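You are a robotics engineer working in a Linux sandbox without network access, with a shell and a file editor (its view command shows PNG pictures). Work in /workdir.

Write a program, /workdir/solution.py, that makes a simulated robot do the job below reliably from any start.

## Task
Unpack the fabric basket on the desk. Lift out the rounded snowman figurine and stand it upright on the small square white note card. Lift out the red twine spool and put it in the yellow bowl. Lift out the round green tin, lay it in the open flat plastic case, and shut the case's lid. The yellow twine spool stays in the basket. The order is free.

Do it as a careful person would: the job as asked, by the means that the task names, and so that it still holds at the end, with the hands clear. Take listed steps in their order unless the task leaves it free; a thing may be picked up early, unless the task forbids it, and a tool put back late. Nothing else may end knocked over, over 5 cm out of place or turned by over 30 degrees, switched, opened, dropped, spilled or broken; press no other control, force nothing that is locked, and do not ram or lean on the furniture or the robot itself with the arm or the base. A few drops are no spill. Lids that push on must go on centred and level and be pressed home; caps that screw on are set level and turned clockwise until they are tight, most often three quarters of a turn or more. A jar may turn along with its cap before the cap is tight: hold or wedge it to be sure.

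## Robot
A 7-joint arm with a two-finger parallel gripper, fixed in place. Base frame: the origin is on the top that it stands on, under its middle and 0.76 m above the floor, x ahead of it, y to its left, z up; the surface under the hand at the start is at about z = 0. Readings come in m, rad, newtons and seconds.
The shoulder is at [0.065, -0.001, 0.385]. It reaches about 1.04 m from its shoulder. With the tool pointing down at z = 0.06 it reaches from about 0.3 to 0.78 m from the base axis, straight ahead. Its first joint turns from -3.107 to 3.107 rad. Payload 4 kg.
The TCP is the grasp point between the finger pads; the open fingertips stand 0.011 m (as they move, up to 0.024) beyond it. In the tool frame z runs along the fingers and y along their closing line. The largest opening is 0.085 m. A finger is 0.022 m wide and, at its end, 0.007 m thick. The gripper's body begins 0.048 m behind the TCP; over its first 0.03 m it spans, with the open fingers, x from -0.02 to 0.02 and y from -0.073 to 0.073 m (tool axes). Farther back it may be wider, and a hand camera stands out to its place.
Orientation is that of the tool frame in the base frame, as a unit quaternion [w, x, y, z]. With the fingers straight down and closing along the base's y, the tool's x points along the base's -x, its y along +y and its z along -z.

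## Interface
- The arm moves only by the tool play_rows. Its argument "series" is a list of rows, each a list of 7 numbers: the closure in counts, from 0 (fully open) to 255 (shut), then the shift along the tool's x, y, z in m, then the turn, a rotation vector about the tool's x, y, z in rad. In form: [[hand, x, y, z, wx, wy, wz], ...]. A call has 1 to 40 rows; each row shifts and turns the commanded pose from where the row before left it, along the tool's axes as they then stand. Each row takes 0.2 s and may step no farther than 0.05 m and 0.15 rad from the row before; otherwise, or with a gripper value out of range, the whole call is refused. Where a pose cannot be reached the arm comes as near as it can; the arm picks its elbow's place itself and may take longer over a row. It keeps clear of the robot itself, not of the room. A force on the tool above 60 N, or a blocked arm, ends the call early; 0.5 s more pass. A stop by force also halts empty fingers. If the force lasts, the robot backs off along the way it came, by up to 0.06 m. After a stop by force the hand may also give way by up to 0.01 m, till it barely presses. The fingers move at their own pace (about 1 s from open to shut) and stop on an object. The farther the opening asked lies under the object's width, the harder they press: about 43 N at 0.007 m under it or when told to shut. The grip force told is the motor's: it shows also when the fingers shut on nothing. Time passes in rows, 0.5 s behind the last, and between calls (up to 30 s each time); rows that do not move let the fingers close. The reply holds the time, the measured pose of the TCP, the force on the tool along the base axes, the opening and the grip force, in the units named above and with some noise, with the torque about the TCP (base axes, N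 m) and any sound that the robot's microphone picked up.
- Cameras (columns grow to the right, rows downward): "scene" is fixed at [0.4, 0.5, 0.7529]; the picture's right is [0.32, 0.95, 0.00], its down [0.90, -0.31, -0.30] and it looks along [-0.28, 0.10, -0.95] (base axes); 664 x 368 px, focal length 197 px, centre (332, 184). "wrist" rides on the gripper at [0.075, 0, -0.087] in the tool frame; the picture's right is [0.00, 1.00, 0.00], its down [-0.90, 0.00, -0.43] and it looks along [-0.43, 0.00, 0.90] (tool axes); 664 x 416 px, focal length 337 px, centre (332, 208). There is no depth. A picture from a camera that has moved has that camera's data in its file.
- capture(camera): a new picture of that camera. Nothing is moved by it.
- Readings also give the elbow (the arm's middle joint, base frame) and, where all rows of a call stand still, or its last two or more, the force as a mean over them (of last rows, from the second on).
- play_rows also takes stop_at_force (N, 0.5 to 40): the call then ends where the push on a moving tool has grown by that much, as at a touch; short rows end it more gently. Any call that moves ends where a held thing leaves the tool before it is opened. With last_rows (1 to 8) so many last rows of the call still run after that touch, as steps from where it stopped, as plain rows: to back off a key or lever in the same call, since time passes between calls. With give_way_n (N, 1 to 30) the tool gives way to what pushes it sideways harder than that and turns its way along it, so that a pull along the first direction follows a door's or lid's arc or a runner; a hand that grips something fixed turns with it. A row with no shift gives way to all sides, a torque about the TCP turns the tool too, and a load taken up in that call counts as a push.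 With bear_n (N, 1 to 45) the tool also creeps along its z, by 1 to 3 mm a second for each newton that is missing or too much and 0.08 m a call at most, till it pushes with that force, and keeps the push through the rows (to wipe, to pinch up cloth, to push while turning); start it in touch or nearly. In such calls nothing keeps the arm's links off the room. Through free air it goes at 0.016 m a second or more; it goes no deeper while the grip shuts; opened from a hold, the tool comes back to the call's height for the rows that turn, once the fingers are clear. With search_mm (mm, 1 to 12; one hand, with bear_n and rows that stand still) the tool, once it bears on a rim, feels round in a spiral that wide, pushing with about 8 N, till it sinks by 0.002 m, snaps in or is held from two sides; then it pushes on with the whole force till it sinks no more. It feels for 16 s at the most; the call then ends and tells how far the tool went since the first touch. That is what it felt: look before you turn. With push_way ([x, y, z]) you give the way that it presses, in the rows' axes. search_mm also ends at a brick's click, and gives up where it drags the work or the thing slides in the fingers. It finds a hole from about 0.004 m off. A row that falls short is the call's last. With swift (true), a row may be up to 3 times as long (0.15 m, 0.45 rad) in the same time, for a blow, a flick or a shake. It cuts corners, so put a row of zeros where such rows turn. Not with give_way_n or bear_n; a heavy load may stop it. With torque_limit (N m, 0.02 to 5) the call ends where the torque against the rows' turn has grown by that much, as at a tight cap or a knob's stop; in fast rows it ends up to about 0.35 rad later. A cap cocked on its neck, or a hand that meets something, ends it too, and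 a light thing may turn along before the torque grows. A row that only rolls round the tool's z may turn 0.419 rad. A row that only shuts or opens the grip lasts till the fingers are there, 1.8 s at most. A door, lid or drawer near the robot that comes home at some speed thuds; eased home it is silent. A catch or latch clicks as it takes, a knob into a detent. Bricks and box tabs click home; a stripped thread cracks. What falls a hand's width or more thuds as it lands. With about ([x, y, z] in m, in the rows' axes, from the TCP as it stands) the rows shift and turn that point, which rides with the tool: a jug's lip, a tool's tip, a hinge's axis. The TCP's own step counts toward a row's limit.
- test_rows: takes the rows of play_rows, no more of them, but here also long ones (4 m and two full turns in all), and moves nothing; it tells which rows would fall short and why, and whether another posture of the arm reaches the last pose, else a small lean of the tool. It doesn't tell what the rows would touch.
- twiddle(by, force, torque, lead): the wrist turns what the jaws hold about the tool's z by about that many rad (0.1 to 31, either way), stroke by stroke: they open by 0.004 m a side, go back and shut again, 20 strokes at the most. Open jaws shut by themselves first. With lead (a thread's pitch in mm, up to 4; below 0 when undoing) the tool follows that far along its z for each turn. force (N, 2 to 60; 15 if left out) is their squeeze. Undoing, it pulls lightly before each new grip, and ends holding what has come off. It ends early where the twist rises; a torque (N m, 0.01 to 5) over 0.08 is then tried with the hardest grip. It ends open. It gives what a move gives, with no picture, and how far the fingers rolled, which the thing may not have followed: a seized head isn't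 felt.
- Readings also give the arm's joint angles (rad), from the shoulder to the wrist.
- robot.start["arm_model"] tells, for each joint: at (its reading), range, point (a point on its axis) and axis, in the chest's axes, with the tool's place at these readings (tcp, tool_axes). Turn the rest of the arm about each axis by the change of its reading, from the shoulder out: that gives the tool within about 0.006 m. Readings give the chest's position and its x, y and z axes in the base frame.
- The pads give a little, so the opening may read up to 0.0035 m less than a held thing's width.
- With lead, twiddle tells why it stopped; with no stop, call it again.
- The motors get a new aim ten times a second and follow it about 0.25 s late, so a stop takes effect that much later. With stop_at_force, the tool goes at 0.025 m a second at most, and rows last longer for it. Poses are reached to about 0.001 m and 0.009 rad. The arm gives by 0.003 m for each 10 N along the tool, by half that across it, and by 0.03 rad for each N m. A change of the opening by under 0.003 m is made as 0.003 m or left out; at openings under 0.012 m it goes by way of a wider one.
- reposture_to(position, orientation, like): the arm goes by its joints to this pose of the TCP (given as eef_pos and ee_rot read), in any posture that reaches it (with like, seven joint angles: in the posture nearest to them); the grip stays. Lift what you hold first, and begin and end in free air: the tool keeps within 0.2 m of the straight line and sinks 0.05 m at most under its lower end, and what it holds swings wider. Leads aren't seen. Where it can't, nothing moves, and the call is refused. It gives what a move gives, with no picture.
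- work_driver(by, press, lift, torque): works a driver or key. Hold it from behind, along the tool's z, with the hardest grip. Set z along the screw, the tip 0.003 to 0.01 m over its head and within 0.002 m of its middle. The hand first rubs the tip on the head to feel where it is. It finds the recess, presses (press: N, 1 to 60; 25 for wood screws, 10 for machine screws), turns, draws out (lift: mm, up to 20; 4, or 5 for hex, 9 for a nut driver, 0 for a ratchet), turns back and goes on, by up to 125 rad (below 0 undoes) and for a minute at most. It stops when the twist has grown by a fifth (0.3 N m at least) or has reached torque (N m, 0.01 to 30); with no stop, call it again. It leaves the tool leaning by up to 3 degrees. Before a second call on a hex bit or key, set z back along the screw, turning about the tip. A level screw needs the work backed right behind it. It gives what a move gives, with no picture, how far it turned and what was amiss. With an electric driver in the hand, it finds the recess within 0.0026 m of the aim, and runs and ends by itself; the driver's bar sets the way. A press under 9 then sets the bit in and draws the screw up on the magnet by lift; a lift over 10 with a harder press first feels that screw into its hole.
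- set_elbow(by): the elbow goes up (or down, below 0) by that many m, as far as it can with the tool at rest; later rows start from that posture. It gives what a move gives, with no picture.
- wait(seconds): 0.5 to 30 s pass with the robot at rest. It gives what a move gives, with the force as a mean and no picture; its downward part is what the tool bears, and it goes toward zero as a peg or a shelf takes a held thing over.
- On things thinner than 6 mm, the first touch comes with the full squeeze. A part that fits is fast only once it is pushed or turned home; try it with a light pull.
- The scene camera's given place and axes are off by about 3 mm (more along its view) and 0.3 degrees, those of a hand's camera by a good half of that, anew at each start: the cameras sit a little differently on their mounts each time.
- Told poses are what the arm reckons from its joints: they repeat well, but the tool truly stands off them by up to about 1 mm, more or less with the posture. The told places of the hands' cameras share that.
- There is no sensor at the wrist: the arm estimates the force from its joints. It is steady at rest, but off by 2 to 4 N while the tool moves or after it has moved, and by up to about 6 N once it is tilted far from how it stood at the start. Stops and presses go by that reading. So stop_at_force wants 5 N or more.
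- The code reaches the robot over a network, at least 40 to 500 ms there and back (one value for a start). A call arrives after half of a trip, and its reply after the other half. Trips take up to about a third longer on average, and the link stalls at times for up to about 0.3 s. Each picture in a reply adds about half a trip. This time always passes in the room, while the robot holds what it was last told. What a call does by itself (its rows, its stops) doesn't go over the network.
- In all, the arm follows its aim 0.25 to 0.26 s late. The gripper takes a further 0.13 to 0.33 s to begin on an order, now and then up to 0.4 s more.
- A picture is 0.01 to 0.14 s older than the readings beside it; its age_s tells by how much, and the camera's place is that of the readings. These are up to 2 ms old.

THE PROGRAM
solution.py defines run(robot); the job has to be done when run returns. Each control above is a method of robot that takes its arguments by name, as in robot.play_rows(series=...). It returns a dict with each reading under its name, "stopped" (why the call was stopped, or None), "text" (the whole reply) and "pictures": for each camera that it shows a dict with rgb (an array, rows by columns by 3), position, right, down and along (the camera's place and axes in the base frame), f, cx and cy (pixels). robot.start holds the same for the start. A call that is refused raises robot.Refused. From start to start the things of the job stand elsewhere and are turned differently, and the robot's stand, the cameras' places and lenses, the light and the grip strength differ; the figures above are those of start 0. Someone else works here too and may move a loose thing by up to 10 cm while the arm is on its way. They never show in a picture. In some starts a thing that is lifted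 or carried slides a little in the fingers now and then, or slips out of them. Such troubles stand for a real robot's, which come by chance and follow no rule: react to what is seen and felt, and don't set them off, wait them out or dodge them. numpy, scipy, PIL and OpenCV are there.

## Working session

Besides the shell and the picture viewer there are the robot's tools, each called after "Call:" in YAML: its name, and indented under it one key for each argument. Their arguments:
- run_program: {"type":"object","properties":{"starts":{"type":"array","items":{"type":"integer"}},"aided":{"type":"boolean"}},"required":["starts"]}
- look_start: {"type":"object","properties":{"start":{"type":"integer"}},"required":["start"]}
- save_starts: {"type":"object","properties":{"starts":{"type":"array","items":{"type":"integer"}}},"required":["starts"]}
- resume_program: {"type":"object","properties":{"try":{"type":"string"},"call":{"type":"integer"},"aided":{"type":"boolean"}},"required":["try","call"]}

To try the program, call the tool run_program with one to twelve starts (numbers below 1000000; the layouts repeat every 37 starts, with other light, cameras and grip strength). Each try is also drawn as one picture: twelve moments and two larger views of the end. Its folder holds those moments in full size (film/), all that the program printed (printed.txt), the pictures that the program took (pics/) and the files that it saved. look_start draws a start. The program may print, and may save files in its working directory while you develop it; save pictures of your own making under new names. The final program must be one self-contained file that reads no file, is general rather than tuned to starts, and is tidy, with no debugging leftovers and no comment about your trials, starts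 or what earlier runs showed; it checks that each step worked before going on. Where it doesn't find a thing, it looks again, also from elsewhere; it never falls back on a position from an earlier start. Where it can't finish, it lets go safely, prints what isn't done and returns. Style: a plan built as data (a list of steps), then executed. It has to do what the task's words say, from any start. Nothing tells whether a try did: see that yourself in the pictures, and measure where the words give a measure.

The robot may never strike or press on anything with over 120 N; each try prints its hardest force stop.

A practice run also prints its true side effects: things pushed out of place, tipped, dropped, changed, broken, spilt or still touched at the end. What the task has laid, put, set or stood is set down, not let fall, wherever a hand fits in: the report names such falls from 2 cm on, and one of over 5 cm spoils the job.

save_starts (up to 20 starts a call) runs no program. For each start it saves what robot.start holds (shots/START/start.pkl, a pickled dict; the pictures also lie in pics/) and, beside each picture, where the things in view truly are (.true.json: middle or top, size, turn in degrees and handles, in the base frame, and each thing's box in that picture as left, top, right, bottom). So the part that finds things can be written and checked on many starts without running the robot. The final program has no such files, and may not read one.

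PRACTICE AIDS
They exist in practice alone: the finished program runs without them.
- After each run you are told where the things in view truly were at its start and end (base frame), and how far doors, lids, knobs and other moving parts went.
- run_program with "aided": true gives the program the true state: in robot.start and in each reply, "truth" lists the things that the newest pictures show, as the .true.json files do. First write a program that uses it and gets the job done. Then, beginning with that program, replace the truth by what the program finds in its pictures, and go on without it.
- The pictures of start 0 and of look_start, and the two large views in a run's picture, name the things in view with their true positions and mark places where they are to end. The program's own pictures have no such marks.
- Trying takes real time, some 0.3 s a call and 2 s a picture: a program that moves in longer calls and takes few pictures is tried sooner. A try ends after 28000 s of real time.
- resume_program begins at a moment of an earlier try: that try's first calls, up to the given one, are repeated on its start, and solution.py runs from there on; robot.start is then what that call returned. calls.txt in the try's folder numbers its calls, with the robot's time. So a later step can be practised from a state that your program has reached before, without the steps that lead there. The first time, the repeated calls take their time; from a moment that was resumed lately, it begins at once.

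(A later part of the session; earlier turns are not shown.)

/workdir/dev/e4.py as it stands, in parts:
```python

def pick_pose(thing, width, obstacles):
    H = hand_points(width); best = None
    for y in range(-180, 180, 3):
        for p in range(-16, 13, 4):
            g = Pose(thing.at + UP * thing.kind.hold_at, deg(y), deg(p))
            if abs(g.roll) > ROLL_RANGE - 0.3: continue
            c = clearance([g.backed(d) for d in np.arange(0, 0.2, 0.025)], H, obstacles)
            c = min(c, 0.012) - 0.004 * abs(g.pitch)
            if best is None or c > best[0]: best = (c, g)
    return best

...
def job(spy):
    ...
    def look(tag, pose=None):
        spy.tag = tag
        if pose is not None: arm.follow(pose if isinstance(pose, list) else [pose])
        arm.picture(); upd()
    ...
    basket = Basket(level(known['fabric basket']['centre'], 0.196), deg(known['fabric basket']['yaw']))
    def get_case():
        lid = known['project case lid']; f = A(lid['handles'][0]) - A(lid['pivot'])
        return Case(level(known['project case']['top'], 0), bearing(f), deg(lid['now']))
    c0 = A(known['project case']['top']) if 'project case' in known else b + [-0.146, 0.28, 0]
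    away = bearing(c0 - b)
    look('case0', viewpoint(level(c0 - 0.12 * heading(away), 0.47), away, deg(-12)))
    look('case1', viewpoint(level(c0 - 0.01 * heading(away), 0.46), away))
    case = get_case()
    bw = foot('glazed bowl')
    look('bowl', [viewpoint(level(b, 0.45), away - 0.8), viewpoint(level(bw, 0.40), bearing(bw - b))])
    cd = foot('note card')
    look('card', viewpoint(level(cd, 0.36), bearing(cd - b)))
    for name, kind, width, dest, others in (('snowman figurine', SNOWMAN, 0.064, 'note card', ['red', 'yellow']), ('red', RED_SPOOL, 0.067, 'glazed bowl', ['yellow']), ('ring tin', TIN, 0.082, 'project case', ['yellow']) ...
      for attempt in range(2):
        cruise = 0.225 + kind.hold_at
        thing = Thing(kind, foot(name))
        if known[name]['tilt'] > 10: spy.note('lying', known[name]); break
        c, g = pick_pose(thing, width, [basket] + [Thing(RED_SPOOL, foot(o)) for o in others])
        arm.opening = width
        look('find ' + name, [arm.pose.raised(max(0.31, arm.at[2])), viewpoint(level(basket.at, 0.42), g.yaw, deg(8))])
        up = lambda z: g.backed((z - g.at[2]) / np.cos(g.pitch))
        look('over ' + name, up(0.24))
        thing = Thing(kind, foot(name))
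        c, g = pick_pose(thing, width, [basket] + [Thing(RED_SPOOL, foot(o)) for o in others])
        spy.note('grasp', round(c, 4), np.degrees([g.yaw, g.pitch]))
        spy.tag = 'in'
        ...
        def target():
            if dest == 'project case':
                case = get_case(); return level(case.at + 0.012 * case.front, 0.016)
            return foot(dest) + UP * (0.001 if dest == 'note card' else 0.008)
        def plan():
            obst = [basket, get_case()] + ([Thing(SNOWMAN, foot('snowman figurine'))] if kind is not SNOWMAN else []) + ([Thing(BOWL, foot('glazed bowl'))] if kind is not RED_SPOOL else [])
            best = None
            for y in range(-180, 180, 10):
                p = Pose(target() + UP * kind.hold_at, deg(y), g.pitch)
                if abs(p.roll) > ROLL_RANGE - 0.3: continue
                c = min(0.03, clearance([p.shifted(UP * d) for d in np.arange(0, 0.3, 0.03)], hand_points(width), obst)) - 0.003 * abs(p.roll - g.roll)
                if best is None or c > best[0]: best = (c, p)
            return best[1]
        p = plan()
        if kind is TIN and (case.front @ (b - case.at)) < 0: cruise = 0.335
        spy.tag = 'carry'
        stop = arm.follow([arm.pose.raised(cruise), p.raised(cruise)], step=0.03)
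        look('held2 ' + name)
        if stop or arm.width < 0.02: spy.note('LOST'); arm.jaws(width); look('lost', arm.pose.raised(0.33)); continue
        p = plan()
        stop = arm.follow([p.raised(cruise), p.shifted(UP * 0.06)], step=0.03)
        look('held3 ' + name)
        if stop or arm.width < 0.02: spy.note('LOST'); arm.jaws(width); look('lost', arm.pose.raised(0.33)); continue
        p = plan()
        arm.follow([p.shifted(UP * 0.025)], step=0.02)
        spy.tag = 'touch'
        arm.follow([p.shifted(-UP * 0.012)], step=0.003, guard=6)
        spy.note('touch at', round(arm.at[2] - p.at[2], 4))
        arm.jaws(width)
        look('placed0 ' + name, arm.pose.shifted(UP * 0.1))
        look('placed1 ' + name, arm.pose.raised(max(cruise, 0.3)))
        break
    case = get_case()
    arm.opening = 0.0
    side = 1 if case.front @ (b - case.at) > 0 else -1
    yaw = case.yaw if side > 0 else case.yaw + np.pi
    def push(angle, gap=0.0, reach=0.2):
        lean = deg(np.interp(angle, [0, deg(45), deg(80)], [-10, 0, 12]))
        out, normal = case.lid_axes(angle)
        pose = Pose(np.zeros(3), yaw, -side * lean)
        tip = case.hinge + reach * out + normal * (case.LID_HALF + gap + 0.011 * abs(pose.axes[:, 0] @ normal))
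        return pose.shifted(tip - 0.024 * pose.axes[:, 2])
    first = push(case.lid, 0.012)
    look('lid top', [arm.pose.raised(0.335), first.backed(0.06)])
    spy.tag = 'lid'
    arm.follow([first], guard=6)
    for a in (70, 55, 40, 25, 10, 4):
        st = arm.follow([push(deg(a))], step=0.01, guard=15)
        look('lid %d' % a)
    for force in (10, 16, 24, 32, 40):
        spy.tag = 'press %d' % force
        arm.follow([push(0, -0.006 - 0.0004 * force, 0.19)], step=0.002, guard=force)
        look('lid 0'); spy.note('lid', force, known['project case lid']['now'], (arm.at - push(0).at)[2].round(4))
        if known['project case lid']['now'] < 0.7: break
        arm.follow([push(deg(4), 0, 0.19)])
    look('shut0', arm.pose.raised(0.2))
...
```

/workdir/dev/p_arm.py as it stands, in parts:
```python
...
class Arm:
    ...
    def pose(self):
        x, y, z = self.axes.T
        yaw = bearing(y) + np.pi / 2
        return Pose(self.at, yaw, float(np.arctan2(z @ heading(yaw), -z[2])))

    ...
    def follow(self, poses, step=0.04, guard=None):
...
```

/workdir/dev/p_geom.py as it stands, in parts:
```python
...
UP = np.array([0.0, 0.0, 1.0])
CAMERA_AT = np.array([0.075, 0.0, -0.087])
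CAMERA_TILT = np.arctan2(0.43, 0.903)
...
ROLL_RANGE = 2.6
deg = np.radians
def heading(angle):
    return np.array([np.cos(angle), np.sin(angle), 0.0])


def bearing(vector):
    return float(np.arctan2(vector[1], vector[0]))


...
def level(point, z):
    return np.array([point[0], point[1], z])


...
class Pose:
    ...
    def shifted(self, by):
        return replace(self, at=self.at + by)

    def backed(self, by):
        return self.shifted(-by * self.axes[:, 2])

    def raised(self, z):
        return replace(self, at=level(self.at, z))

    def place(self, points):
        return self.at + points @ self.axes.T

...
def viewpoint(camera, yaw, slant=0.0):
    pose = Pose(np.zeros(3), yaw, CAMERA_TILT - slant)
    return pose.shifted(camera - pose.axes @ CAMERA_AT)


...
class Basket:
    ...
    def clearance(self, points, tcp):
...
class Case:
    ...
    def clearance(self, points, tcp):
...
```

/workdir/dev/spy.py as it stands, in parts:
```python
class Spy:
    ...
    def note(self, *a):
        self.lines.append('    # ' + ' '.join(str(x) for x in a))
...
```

```bash
cd /workdir && python3 - <<'E'
s=open('dev/e4.py').read()
s=s.replace("""            if abs(g.roll) > ROLL_RANGE - 0.3: continue
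            c = clearance([g.backed""","""            if abs(g.roll) > 2.95 or not reach(g): continue
            c = clearance([g.backed""")
s=s.replace("def pick_pose(","""def reach(p):
    return 0.25 < np.linalg.norm(p.backed(0.31).at - [0.065, 0, 0.385]) < 0.725

def overlook(target, yaw, pitch, z, off):
    a = CAMERA_TILT - off - pitch
    p = Pose(level(target, z), yaw, pitch); cam = p.place(CAMERA_AT)
    return p.shifted(level(target + heading(yaw) * np.tan(a) * (cam[2] - target[2]) - cam, 0))

def pick_pose(""")
s=s.replace("""    look('card', viewpoint(level(cd, 0.36), bearing(cd - b)))
""","""    look('card', viewpoint(level(cd, 0.36), bearing(cd - b)))
    look('card2', overlook(cd, bearing(cd - b) - 0.8, deg(0), 0.27, deg(8)))
""")
s=s.replace("""        stop = arm.follow([arm.pose.raised(cruise), p.raised(cruise)], step=0.03)
""","""        stop = arm.follow([arm.pose.raised(cruise), overlook(target(), p.yaw, p.pitch, cruise, deg(18))], step=0.03)
""")
s=s.replace("p = Pose(target() + UP * kind.hold_at, deg(y), g.pitch)\n                if abs(p.roll) > ROLL_RANGE - 0.3: continue","p = Pose(target() + UP * kind.hold_at, deg(y), g.pitch)\n                if abs(p.roll) > 2.6 or not reach(p.raised(cruise)): continue")
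s=s.replace("look('placed1 ' + name, arm.pose.raised(max(cruise, 0.3)))","look('placed1 ' + name, [arm.pose.raised(cruise), viewpoint(level(p.at, 0.40), p.yaw, deg(8))])")
s=s.replace("if known[name]['tilt'] > 10: spy.note('lying', known[name]); break","""if known[name]['tilt'] > 10:
            spy.note('lying', known[name]); look('lying', [arm.pose.raised(0.33), viewpoint(level(thing.at, 0.42), arm.pose.yaw)]); look('lying', viewpoint(level(thing.at, 0.42), 1.0)); break""")
s=s.replace("for attempt in range(2):","for attempt in range(3):")
s=s.replace("for a in (70, 55, 40, 25, 10, 4):\n        st = arm.follow([push(deg(a))], step=0.01, guard=15)","for a in (45, 4):\n        st = arm.follow([push(deg(x)) for x in (range(75, 44, -5) if a == 45 else range(39, 3, -5))], step=0.01, guard=15)")
s=s.replace("    case = get_case()\n    arm.opening = 0.0","    look('case2', [arm.pose.raised(0.335), viewpoint(level(c0 - 0.01 * heading(away), 0.46), away)])\n    case = get_case()\n    arm.opening = 0.0")
open('dev/e5.py','w').write(s)
E
cat dev/p_geom.py dev/p_arm.py dev/spy.py dev/e5.py > solution.py && python3 -c "import solution"
```

```text
(no output)
```

Call:
run_program:
  starts: [37,38,41,42,43,46,48,49,52,54]
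  aided: true

```text
start 37: the program ran to its end; ended at 213 s after 137 calls; force stops 0; side effects: tin was dropped, not set down; tin doesn't lie flat; ring tin was let fall 16 cm into its place; picture: runs/010_start37/film.png
truly, at the start (base frame, m): snowman figurine middle [0.389, 0.134, 0.109], turned 135.0 degrees; note card middle [0.569, 0.138, 0.0], turned 170.0 degrees; twine spool middle [0.325, 0.205, 0.068], turned 135.0 degrees; glazed bowl middle [0.546, 0.259, 0.026], turned -44.0 degrees; ring tin middle [0.269, 0.141, 0.049], turned 135.0 degrees; project case top [0.179, 0.422, 0.003], turned 45.0 degrees; project case lid middle [0.114, 0.487, 0.163], turned to 80.0 degrees (shut 0.0, open 88.0); grey curtain middle [0.041, 0.513, 0.672], its own corners [[-0.183, 0.315, 0.041], [0.237, 0.723, 0.037], [0.192, 0.699, 1.305], [-0.144, 0.363, 1.305]], 3% lying open
truly, at the end (base frame, m): snowman figurine middle [0.569, 0.137, 0.073], turned 79.0 degrees; note card middle [0.569, 0.138, 0.0], turned 170.0 degrees; twine spool middle [0.546, 0.259, 0.038], turned 153.0 degrees; glazed bowl middle [0.546, 0.259, 0.026], turned -44.0 degrees; ring tin middle [0.253, 0.265, 0.064], turned 54.0 degrees; project case top [0.179, 0.422, 0.003], turned 45.0 degrees; project case lid middle [0.114, 0.487, 0.163], turned to 80.0 degrees (shut 0.0, open 88.0); fabric basket middle [0.325, 0.141, 0.113], turned 135.0 degrees; pocket folder middle [0.311, 0.149, 0.028], turned 52.0 degrees; tab box middle [0.421, 0.35, 0.028], turned 55.0 degrees; pocket folder middle [0.315, 0.159, 0.022], turned 48.0 degrees; paper pad middle [0.158, 0.401, 0.01], turned 51.0 degrees; project case middle [0.179, 0.422, 0.025], turned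 45.0 degrees; pocket folder middle [0.329, 0.173, 0.01], turned 50.0 degrees; pocket folder middle [0.332, 0.163, 0.016], turned 44.0 degrees; pocket folder middle [0.332, 0.184, 0.004], turned 42.0 degrees
truly, parts that move: project case lid turns from 0 (shut) to 88 (open) degrees: 80 at the start, 80 to 80 on the way, 80 at the end; floor lamp neck turns from -100 (shut) to 0 (open) degrees: -0 at the start, -0 to -0 on the way, -0 at the end

start 38: the program ran to its end; ended at 196 s after 99 calls; force stops 0; side effects: none; picture: runs/010_start38/film.png
truly, at the start (base frame, m): snowman figurine middle [0.495, 0.17, 0.109], turned 135.0 degrees; note card middle [0.675, 0.173, 0.0], turned 170.0 degrees; twine spool middle [0.431, 0.24, 0.068], turned 135.0 degrees; glazed bowl middle [0.63, 0.329, 0.026], turned -44.0 degrees; ring tin middle [0.375, 0.177, 0.049], turned 135.0 degrees; project case top [0.285, 0.457, 0.003], turned 45.0 degrees; project case lid middle [0.22, 0.523, 0.163], turned to 80.0 degrees (shut 0.0, open 88.0); grey curtain middle [0.147, 0.549, 0.672], its own corners [[-0.077, 0.35, 0.041], [0.343, 0.759, 0.037], [0.298, 0.735, 1.305], [-0.038, 0.399, 1.305]], 3% lying open
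truly, at the end (base frame, m): snowman figurine middle [0.674, 0.173, 0.073], turned 79.0 degrees; note card middle [0.675, 0.173, 0.0], turned 170.0 degrees; twine spool middle [0.631, 0.33, 0.038], turned -163.0 degrees; glazed bowl middle [0.63, 0.329, 0.026], turned -44.0 degrees; ring tin middle [0.294, 0.448, 0.028], turned 119.0 degrees; project case top [0.285, 0.458, 0.003], turned 45.0 degrees; project case lid middle [0.286, 0.457, 0.053], turned to -0.0 degrees (shut 0.0, open 88.0); project case middle [0.285, 0.458, 0.025], turned 45.0 degrees; paper pad middle [0.264, 0.436, 0.01], turned 51.0 degrees; pearl pack middle [0.366, 0.539, 0.009], turned 45.0 degrees; fabric basket middle [0.431, 0.177, 0.113], turned 135.0 degrees; grey curtain middle [0.149, 0.547, 0.672], its own corners [[-0.076, 0.348, 0.041], [0.343, 0.759, 0.037], [0.298, 0.735, 1.305], [-0.038, 0.399, 1.305]], 3% lying open; tab box middle [0.527, 0.385, 0.028], turned 55.0 degrees; pocket folder middle [0.421, 0.194, 0.022], turned 48.0 degrees; pocket folder middle [0.417, 0.184, 0.028], turned 52.0 degrees; pocket folder middle [0.435, 0.209, 0.01], turned 50.0 degrees
truly, parts that move: project case lid turns from 0 (shut) to 88 (open) degrees: 80 at the start, -0 to 80 on the way, -0 at the end; floor lamp neck turns from -100 (shut) to 0 (open) degrees: -0 at the start, -0 to -0 on the way, -0 at the end; floor lamp power button slides from 0 (shut) to 2 (open) mm: -0 at the start, -0 to -0 on the way, -0 at the end

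start 41: the program ran to its end; ended at 181 s after 102 calls; force stops 0; side effects: none; picture: runs/010_start41/film.png
truly, at the start (base frame, m): snowman figurine middle [0.389, 0.276, 0.109], turned 135.0 degrees; note card middle [0.569, 0.279, 0.0], turned 170.0 degrees; twine spool middle [0.325, 0.346, 0.068], turned 135.0 degrees; glazed bowl middle [0.532, 0.413, 0.026], turned 139.0 degrees; ring tin middle [0.269, 0.283, 0.049], turned 135.0 degrees; project case top [0.179, 0.564, 0.003], turned 45.0 degrees; project case lid middle [0.114, 0.629, 0.163], turned to 80.0 degrees (shut 0.0, open 88.0); fabric basket middle [0.325, 0.283, 0.113], turned 135.0 degrees; twine spool middle [0.325, 0.212, 0.068], turned 135.0 degrees
truly, at the end (base frame, m): snowman figurine middle [0.572, 0.276, 0.073], turned 84.0 degrees; note card middle [0.569, 0.279, 0.0], turned 170.0 degrees; twine spool middle [0.531, 0.413, 0.038], turned -146.0 degrees; glazed bowl middle [0.532, 0.413, 0.026], turned 139.0 degrees; ring tin middle [0.188, 0.556, 0.028], turned 119.0 degrees; project case top [0.179, 0.564, 0.003], turned 45.0 degrees; project case lid middle [0.18, 0.563, 0.053], turned to -0.0 degrees (shut 0.0, open 88.0); project case middle [0.179, 0.564, 0.025], turned 45.0 degrees; paper pad middle [0.158, 0.542, 0.01], turned 51.0 degrees; pearl pack middle [0.26, 0.645, 0.009], turned 45.0 degrees; fabric basket middle [0.325, 0.283, 0.113], turned 135.0 degrees; grey curtain middle [0.042, 0.654, 0.672], its own corners [[-0.181, 0.453, 0.041], [0.237, 0.865, 0.037], [0.192, 0.841, 1.305], [-0.144, 0.505, 1.305]], 3% lying open; tab box middle [0.421, 0.491, 0.028], turned 55.0 degrees; pocket folder middle [0.315, 0.301, 0.022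], turned 48.0 degrees; pocket folder middle [0.311, 0.29, 0.028], turned 52.0 degrees; pocket folder middle [0.329, 0.315, 0.01], turned 50.0 degrees
truly, parts that move: project case lid turns from 0 (shut) to 88 (open) degrees: 80 at the start, -0 to 80 on the way, -0 at the end; floor lamp neck turns from -100 (shut) to 0 (open) degrees: -0 at the start, -0 to -0 on the way, -0 at the end

start 42: the program ran to its end; ended at 224 s after 105 calls; force stops 0; side effects: none; picture: runs/010_start42/film.png
truly, at the start (base frame, m): snowman figurine middle [0.424, 0.24, 0.109], turned 135.0 degrees; note card middle [0.605, 0.244, 0.0], turned 170.0 degrees; twine spool middle [0.361, 0.311, 0.068], turned 135.0 degrees; glazed bowl middle [0.556, 0.391, 0.026], turned 48.0 degrees; ring tin middle [0.304, 0.247, 0.049], turned 135.0 degrees; project case top [0.214, 0.528, 0.003], turned 45.0 degrees; project case lid middle [0.149, 0.593, 0.163], turned to 80.0 degrees (shut 0.0, open 88.0); fabric basket middle [0.361, 0.247, 0.113], turned 135.0 degrees
truly, at the end (base frame, m): snowman figurine middle [0.606, 0.243, 0.073], turned 83.0 degrees; note card middle [0.605, 0.244, 0.0], turned 170.0 degrees; twine spool middle [0.556, 0.39, 0.038], turned -146.0 degrees; glazed bowl middle [0.556, 0.391, 0.026], turned 48.0 degrees; ring tin middle [0.223, 0.519, 0.028], turned 109.0 degrees; project case top [0.214, 0.528, 0.003], turned 45.0 degrees; project case lid middle [0.215, 0.527, 0.053], turned to -0.0 degrees (shut 0.0, open 88.0); project case middle [0.214, 0.528, 0.025], turned 45.0 degrees; paper pad middle [0.193, 0.507, 0.01], turned 51.0 degrees; pearl pack middle [0.296, 0.61, 0.009], turned 45.0 degrees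; fabric basket middle [0.361, 0.247, 0.113], turned 135.0 degrees; grey curtain middle [0.078, 0.618, 0.672], its own corners [[-0.148, 0.42, 0.041], [0.272, 0.829, 0.037], [0.227, 0.805, 1.305], [-0.109, 0.47, 1.305]], 3% lying open; tab box middle [0.456, 0.456, 0.028], turned 55.0 degrees; pocket folder middle [0.35, 0.265, 0.022], turned 48.0 degrees; pocket folder middle [0.347, 0.255, 0.028], turned 52.0 degrees; pocket folder middle [0.364, 0.279, 0.01], turned 50.0 degrees
truly, parts that move: project case lid turns from 0 (shut) to 88 (open) degrees: 80 at the start, -0 to 80 on the way, -0 at the end; floor lamp neck turns from -100 (shut) to 0 (open) degrees: -0 at the start, -0 to -0 on the way, -0 at the end

start 43: the program ran to its end; ended at 176 s after 102 calls; force stops 0; side effects: none; picture: runs/010_start43/film.png
truly, at the start (base frame, m): snowman figurine middle [0.424, 0.24, 0.109], turned 135.0 degrees; note card middle [0.605, 0.244, 0.0], turned 170.0 degrees; twine spool middle [0.361, 0.311, 0.068], turned 135.0 degrees; glazed bowl middle [0.573, 0.389, 0.026], turned 135.0 degrees; ring tin middle [0.304, 0.247, 0.049], turned 135.0 degrees; project case top [0.221, 0.554, 0.003], turned -134.0 degrees; project case lid middle [0.287, 0.491, 0.163], turned to 80.0 degrees (shut 0.0, open 88.0); grey curtain middle [0.077, 0.619, 0.672], its own corners [[-0.148, 0.421, 0.041], [0.272, 0.829, 0.037], [0.227, 0.805, 1.305], [-0.109, 0.47, 1.305]], 3% lying open; grey curtain middle [-0.287, 0.265, 0.674], its own corners [[-0.504, 0.131, 0.045], [-0.145, 0.467, 0.038], [-0.143, 0.432, 1.304], [-0.457, 0.118, 1.305]], 3% lying open; eraser middle [-0.007, 0.361, 0.005], turned 165.0 degrees
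truly, at the end (base frame, m): snowman figurine middle [0.606, 0.244, 0.073], turned 79.0 degrees; note card middle [0.605, 0.244, 0.0], turned 170.0 degrees; twine spool middle [0.573, 0.389, 0.038], turned -153.0 degrees; glazed bowl middle [0.573, 0.389, 0.026], turned 135.0 degrees; ring tin middle [0.213, 0.563, 0.028], turned -124.0 degrees; project case top [0.221, 0.554, 0.003], turned -134.0 degrees; project case lid middle [0.22, 0.555, 0.053], turned to -0.0 degrees (shut 0.0, open 88.0); project case middle [0.221, 0.554, 0.025], turned -134.0 degrees; paper pad middle [0.241, 0.576, 0.01], turned -128.0 degrees; pearl pack middle [0.141, 0.471, 0.009], turned -134.0 degrees; grey curtain middle [0.077, 0.619, 0.672], its own corners [[-0.148, 0.421, 0.041], [0.272, 0.829, 0.037], [0.227, 0.805, 1.305], [-0.109, 0.47, 1.305]], 3% lying open; fabric basket middle [0.361, 0.247, 0.113], turned 135.0 degrees; tab box middle [0.456, 0.456, 0.028], turned 55.0 degrees; pocket folder middle [0.35, 0.265, 0.022], turned 48.0 degrees; pocket folder middle [0.347, 0.255, 0.028], turned 52.0 degrees; pocket folder middle [0.364, 0.279, 0.01], turned 50.0 degrees
truly, parts that move: project case lid turns from 0 (shut) to 88 (open) degrees: 80 at the start, -0 to 80 on the way, -0 at the end

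start 46: the program ran to its end; ended at 233 s after 129 calls; force stops 0; side effects: none; picture: runs/010_start46/film.png
truly, at the start (base frame, m): snowman figurine middle [0.46, 0.205, 0.109], turned 135.0 degrees; note card middle [0.64, 0.209, 0.0], turned 170.0 degrees; twine spool middle [0.396, 0.276, 0.068], turned 135.0 degrees; glazed bowl middle [0.62, 0.337, 0.026], turned 50.0 degrees; ring tin middle [0.339, 0.212, 0.049], turned 135.0 degrees; project case top [0.25, 0.493, 0.003], turned 45.0 degrees; project case lid middle [0.184, 0.558, 0.163], turned to 80.0 degrees (shut 0.0, open 88.0); twine spool middle [0.396, 0.141, 0.068], turned 135.0 degrees; fabric basket middle [0.396, 0.212, 0.113], turned 135.0 degrees
truly, at the end (base frame, m): snowman figurine middle [0.64, 0.209, 0.073], turned 83.0 degrees; note card middle [0.64, 0.209, 0.0], turned 170.0 degrees; twine spool middle [0.62, 0.338, 0.038], turned -143.0 degrees; glazed bowl middle [0.62, 0.337, 0.026], turned 50.0 degrees; ring tin middle [0.259, 0.485, 0.028], turned 124.0 degrees; project case top [0.25, 0.493, 0.003], turned 45.0 degrees; project case lid middle [0.251, 0.492, 0.053], turned to -0.0 degrees (shut 0.0, open 88.0); project case middle [0.25, 0.493, 0.025], turned 45.0 degrees; paper pad middle [0.228, 0.472, 0.01], turned 51.0 degrees; pearl pack middle [0.331, 0.574, 0.009], turned 45.0 degrees; fabric basket middle [0.396, 0.212, 0.113], turned 135.0 degrees; grey curtain middle [0.113, 0.583, 0.672], its own corners [[-0.113, 0.384, 0.041], [0.307, 0.794, 0.037], [0.262, 0.77, 1.305], [-0.074, 0.434, 1.305]], 3% lying open; tab box middle [0.491, 0.421, 0.028], turned 55.0 degrees; pocket folder middle [0.385, 0.23, 0.022], turned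 48.0 degrees; pocket folder middle [0.382, 0.219, 0.028], turned 52.0 degrees; pocket folder middle [0.399, 0.244, 0.01], turned 50.0 degrees
truly, parts that move: project case lid turns from 0 (shut) to 88 (open) degrees: 80 at the start, -0 to 80 on the way, -0 at the end; floor lamp neck turns from -100 (shut) to 0 (open) degrees: -0 at the start, -0 to -0 on the way, -0 at the end

start 48: the program ran to its end; ended at 179 s after 102 calls; force stops 0; side effects: none; picture: runs/010_start48/film.png
truly, at the start (base frame, m): snowman figurine middle [0.354, 0.24, 0.109], turned 135.0 degrees; note card middle [0.534, 0.244, 0.0], turned 170.0 degrees; twine spool middle [0.29, 0.311, 0.068], turned 135.0 degrees; glazed bowl middle [0.474, 0.395, 0.026], turned 139.0 degrees; ring tin middle [0.233, 0.247, 0.049], turned 135.0 degrees; project case top [0.144, 0.528, 0.003], turned 45.0 degrees; project case lid middle [0.078, 0.593, 0.163], turned to 80.0 degrees (shut 0.0, open 88.0); grey curtain middle [0.006, 0.619, 0.672], its own corners [[-0.219, 0.421, 0.041], [0.202, 0.829, 0.037], [0.156, 0.805, 1.305], [-0.18, 0.47, 1.305]], 3% lying open; paper pad middle [0.122, 0.507, 0.01], turned 51.0 degrees; project case middle [0.144, 0.528, 0.025], turned 45.0 degrees; eraser middle [-0.078, 0.361, 0.005], turned 165.0 degrees
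truly, at the end (base frame, m): snowman figurine middle [0.534, 0.245, 0.073], turned 80.0 degrees; note card middle [0.534, 0.244, 0.0], turned 170.0 degrees; twine spool middle [0.474, 0.395, 0.038], turned -152.0 degrees; glazed bowl middle [0.474, 0.395, 0.026], turned 139.0 degrees; ring tin middle [0.152, 0.519, 0.028], turned 106.0 degrees; project case lid middle [0.144, 0.527, 0.053], turned to -0.0 degrees (shut 0.0, open 88.0); project case middle [0.144, 0.528, 0.025], turned 45.0 degrees; paper pad middle [0.122, 0.507, 0.01], turned 51.0 degrees; pearl pack middle [0.225, 0.61, 0.009], turned 45.0 degrees; fabric basket middle [0.29, 0.247, 0.113], turned 135.0 degrees; grey curtain middle [0.007, 0.618, 0.672], its own corners [[-0.218, 0.42, 0.041], [0.202, 0.829, 0.037], [0.156, 0.805, 1.305], [-0.18, 0.47, 1.305]], 3% lying open; tab box middle [0.385, 0.456, 0.028], turned 55.0 degrees; pocket folder middle [0.279, 0.265, 0.022], turned 48.0 degrees; pocket folder middle [0.276, 0.255, 0.028], turned 52.0 degrees; pocket folder middle [0.293, 0.279, 0.01], turned 50.0 degrees; pocket folder middle [0.297, 0.29, 0.004], turned 42.0 degrees
truly, parts that move: project case lid turns from 0 (shut) to 88 (open) degrees: 80 at the start, -0 to 80 on the way, -0 at the end; floor lamp neck turns from -100 (shut) to 0 (open) degrees: -0 at the start, -0 to -0 on the way, -0 at the end

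start 49: the program ran to its end; ended at 197 s after 102 calls; force stops 0; side effects: none; picture: runs/010_start49/film.png
truly, at the start (base frame, m): snowman figurine middle [0.354, 0.17, 0.109], turned 135.0 degrees; note card middle [0.534, 0.173, 0.0], turned 170.0 degrees; twine spool middle [0.29, 0.24, 0.068], turned 135.0 degrees; glazed bowl middle [0.502, 0.318, 0.026], turned 135.0 degrees; ring tin middle [0.233, 0.177, 0.049], turned 135.0 degrees; project case top [0.144, 0.457, 0.003], turned 45.0 degrees; project case lid middle [0.078, 0.523, 0.163], turned to 80.0 degrees (shut 0.0, open 88.0); floor lamp neck middle [0.759, 0.282, 0.45], turned to -0.0 degrees (shut -100.0, open 0.0); fabric basket middle [0.29, 0.177, 0.113], turned 135.0 degrees; twine spool middle [0.29, 0.106, 0.068], turned 135.0 degrees
truly, at the end (base frame, m): snowman figurine middle [0.533, 0.175, 0.073], turned 79.0 degrees; note card middle [0.534, 0.173, 0.0], turned 170.0 degrees; twine spool middle [0.501, 0.318, 0.038], turned -153.0 degrees; glazed bowl middle [0.502, 0.318, 0.026], turned 135.0 degrees; ring tin middle [0.153, 0.448, 0.028], turned 106.0 degrees; project case lid middle [0.144, 0.457, 0.053], turned to -0.0 degrees (shut 0.0, open 88.0); project case middle [0.144, 0.458, 0.025], turned 45.0 degrees; paper pad middle [0.122, 0.436, 0.01], turned 51.0 degrees; pearl pack middle [0.225, 0.539, 0.009], turned 45.0 degrees; fabric basket middle [0.29, 0.177, 0.113], turned 135.0 degrees; grey curtain middle [0.007, 0.547, 0.672], its own corners [[-0.218, 0.349, 0.041], [0.202, 0.759, 0.037], [0.156, 0.735, 1.305], [-0.18, 0.399, 1.305]], 3% lying open; tab box middle [0.385, 0.385, 0.028], turned 55.0 degrees; pocket folder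 middle [0.279, 0.194, 0.022], turned 48.0 degrees; pocket folder middle [0.276, 0.184, 0.028], turned 52.0 degrees; pocket folder middle [0.293, 0.209, 0.01], turned 50.0 degrees; pocket folder middle [0.297, 0.219, 0.004], turned 42.0 degrees
truly, parts that move: project case lid turns from 0 (shut) to 88 (open) degrees: 80 at the start, -0 to 80 on the way, -0 at the end; floor lamp neck turns from -100 (shut) to 0 (open) degrees: -0 at the start, -0 to -0 on the way, -0 at the end

start 52: the program ran to its end; ended at 204 s after 102 calls; force stops 0; side effects: none; picture: runs/010_start52/film.png
truly, at the start (base frame, m): snowman figurine middle [0.46, 0.134, 0.109], turned 135.0 degrees; note card middle [0.64, 0.138, 0.0], turned 170.0 degrees; twine spool middle [0.396, 0.205, 0.068], turned 135.0 degrees; glazed bowl middle [0.608, 0.283, 0.026], turned 135.0 degrees; ring tin middle [0.339, 0.141, 0.049], turned 135.0 degrees; project case top [0.25, 0.422, 0.003], turned 45.0 degrees; project case lid middle [0.184, 0.487, 0.163], turned to 80.0 degrees (shut 0.0, open 88.0); grey curtain middle [0.112, 0.513, 0.672], its own corners [[-0.113, 0.315, 0.041], [0.308, 0.723, 0.037], [0.262, 0.699, 1.305], [-0.074, 0.363, 1.305]], 3% lying open; fabric basket middle [0.396, 0.141, 0.113], turned 135.0 degrees
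truly, at the end (base frame, m): snowman figurine middle [0.639, 0.14, 0.073], turned 80.0 degrees; note card middle [0.64, 0.138, 0.0], turned 170.0 degrees; twine spool middle [0.609, 0.284, 0.038], turned -153.0 degrees; glazed bowl middle [0.608, 0.283, 0.026], turned 135.0 degrees; ring tin middle [0.257, 0.414, 0.028], turned 106.0 degrees; project case top [0.25, 0.422, 0.003], turned 45.0 degrees; project case lid middle [0.251, 0.421, 0.053], turned to -0.0 degrees (shut 0.0, open 88.0); project case middle [0.25, 0.422, 0.025], turned 45.0 degrees; paper pad middle [0.228, 0.401, 0.01], turned 51.0 degrees; pearl pack middle [0.331, 0.504, 0.009], turned 45.0 degrees; fabric basket middle [0.396, 0.141, 0.113], turned 135.0 degrees; grey curtain middle [0.112, 0.513, 0.672], its own corners [[-0.114, 0.316, 0.041], [0.308, 0.723, 0.037], [0.262, 0.699, 1.305], [-0.074, 0.363, 1.305]], 3% lying open; tab box middle [0.491, 0.35, 0.028], turned 55.0 degrees; pocket folder middle [0.385, 0.159, 0.022], turned 48.0 degrees; pocket folder middle [0.382, 0.149, 0.028], turned 52.0 degrees; pocket folder middle [0.4, 0.173, 0.01], turned 50.0 degrees
truly, parts that move: project case lid turns from 0 (shut) to 88 (open) degrees: 80 at the start, -0 to 80 on the way, -0 at the end; floor lamp neck turns from -100 (shut) to 0 (open) degrees: -0 at the start, -0 to -0 on the way, -0 at the end

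start 54: the program ran to its end; ended at 173 s after 99 calls; force stops 0; side effects: none; picture: runs/010_start54/film.png
truly, at the start (base frame, m): snowman figurine middle [0.318, 0.205, 0.109], turned 135.0 degrees; note card middle [0.499, 0.209, 0.0], turned 170.0 degrees; twine spool middle [0.255, 0.276, 0.068], turned 135.0 degrees; glazed bowl middle [0.467, 0.354, 0.026], turned 135.0 degrees; ring tin middle [0.198, 0.212, 0.049], turned 135.0 degrees; project case top [0.108, 0.493, 0.003], turned 45.0 degrees; project case lid middle [0.043, 0.558, 0.163], turned to 80.0 degrees (shut 0.0, open 88.0); grey curtain middle [-0.029, 0.584, 0.672], its own corners [[-0.254, 0.385, 0.041], [0.166, 0.794, 0.037], [0.121, 0.77, 1.305], [-0.215, 0.434, 1.305]], 3% lying open; book middle [0.278, 0.73, 0.425], turned 45.0 degrees; paper pad middle [0.087, 0.472, 0.01], turned 51.0 degrees; project case middle [0.108, 0.493, 0.025], turned 45.0 degrees; fabric basket middle [0.255, 0.212, 0.113], turned 135.0 degrees; pearl pack middle [0.19, 0.574, 0.009], turned 45.0 degrees
truly, at the end (base frame, m): snowman figurine middle [0.498, 0.21, 0.073], turned 79.0 degrees; note card middle [0.499, 0.209, 0.0], turned 170.0 degrees; twine spool middle [0.468, 0.354, 0.038], turned -162.0 degrees; glazed bowl middle [0.467, 0.354, 0.026], turned 135.0 degrees; ring tin middle [0.116, 0.485, 0.028], turned 106.0 degrees; project case top [0.108, 0.493, 0.003], turned 45.0 degrees; project case lid middle [0.109, 0.492, 0.053], turned to -0.0 degrees (shut 0.0, open 88.0); book middle [0.278, 0.73, 0.425], turned 45.0 degrees; project case middle [0.108, 0.493, 0.025], turned 45.0 degrees; paper pad middle [0.087, 0.472, 0.01], turned 51.0 degrees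; pearl pack middle [0.19, 0.574, 0.009], turned 45.0 degrees; fabric basket middle [0.255, 0.212, 0.113], turned 135.0 degrees; grey curtain middle [-0.029, 0.583, 0.672], its own corners [[-0.254, 0.386, 0.041], [0.166, 0.794, 0.037], [0.121, 0.77, 1.305], [-0.215, 0.434, 1.305]], 3% lying open; tab box middle [0.35, 0.421, 0.028], turned 55.0 degrees; pocket folder middle [0.244, 0.23, 0.022], turned 48.0 degrees; pocket folder middle [0.24, 0.219, 0.028], turned 52.0 degrees
truly, parts that move: project case lid turns from 0 (shut) to 88 (open) degrees: 80 at the start, -0 to 80 on the way, -0 at the end
```

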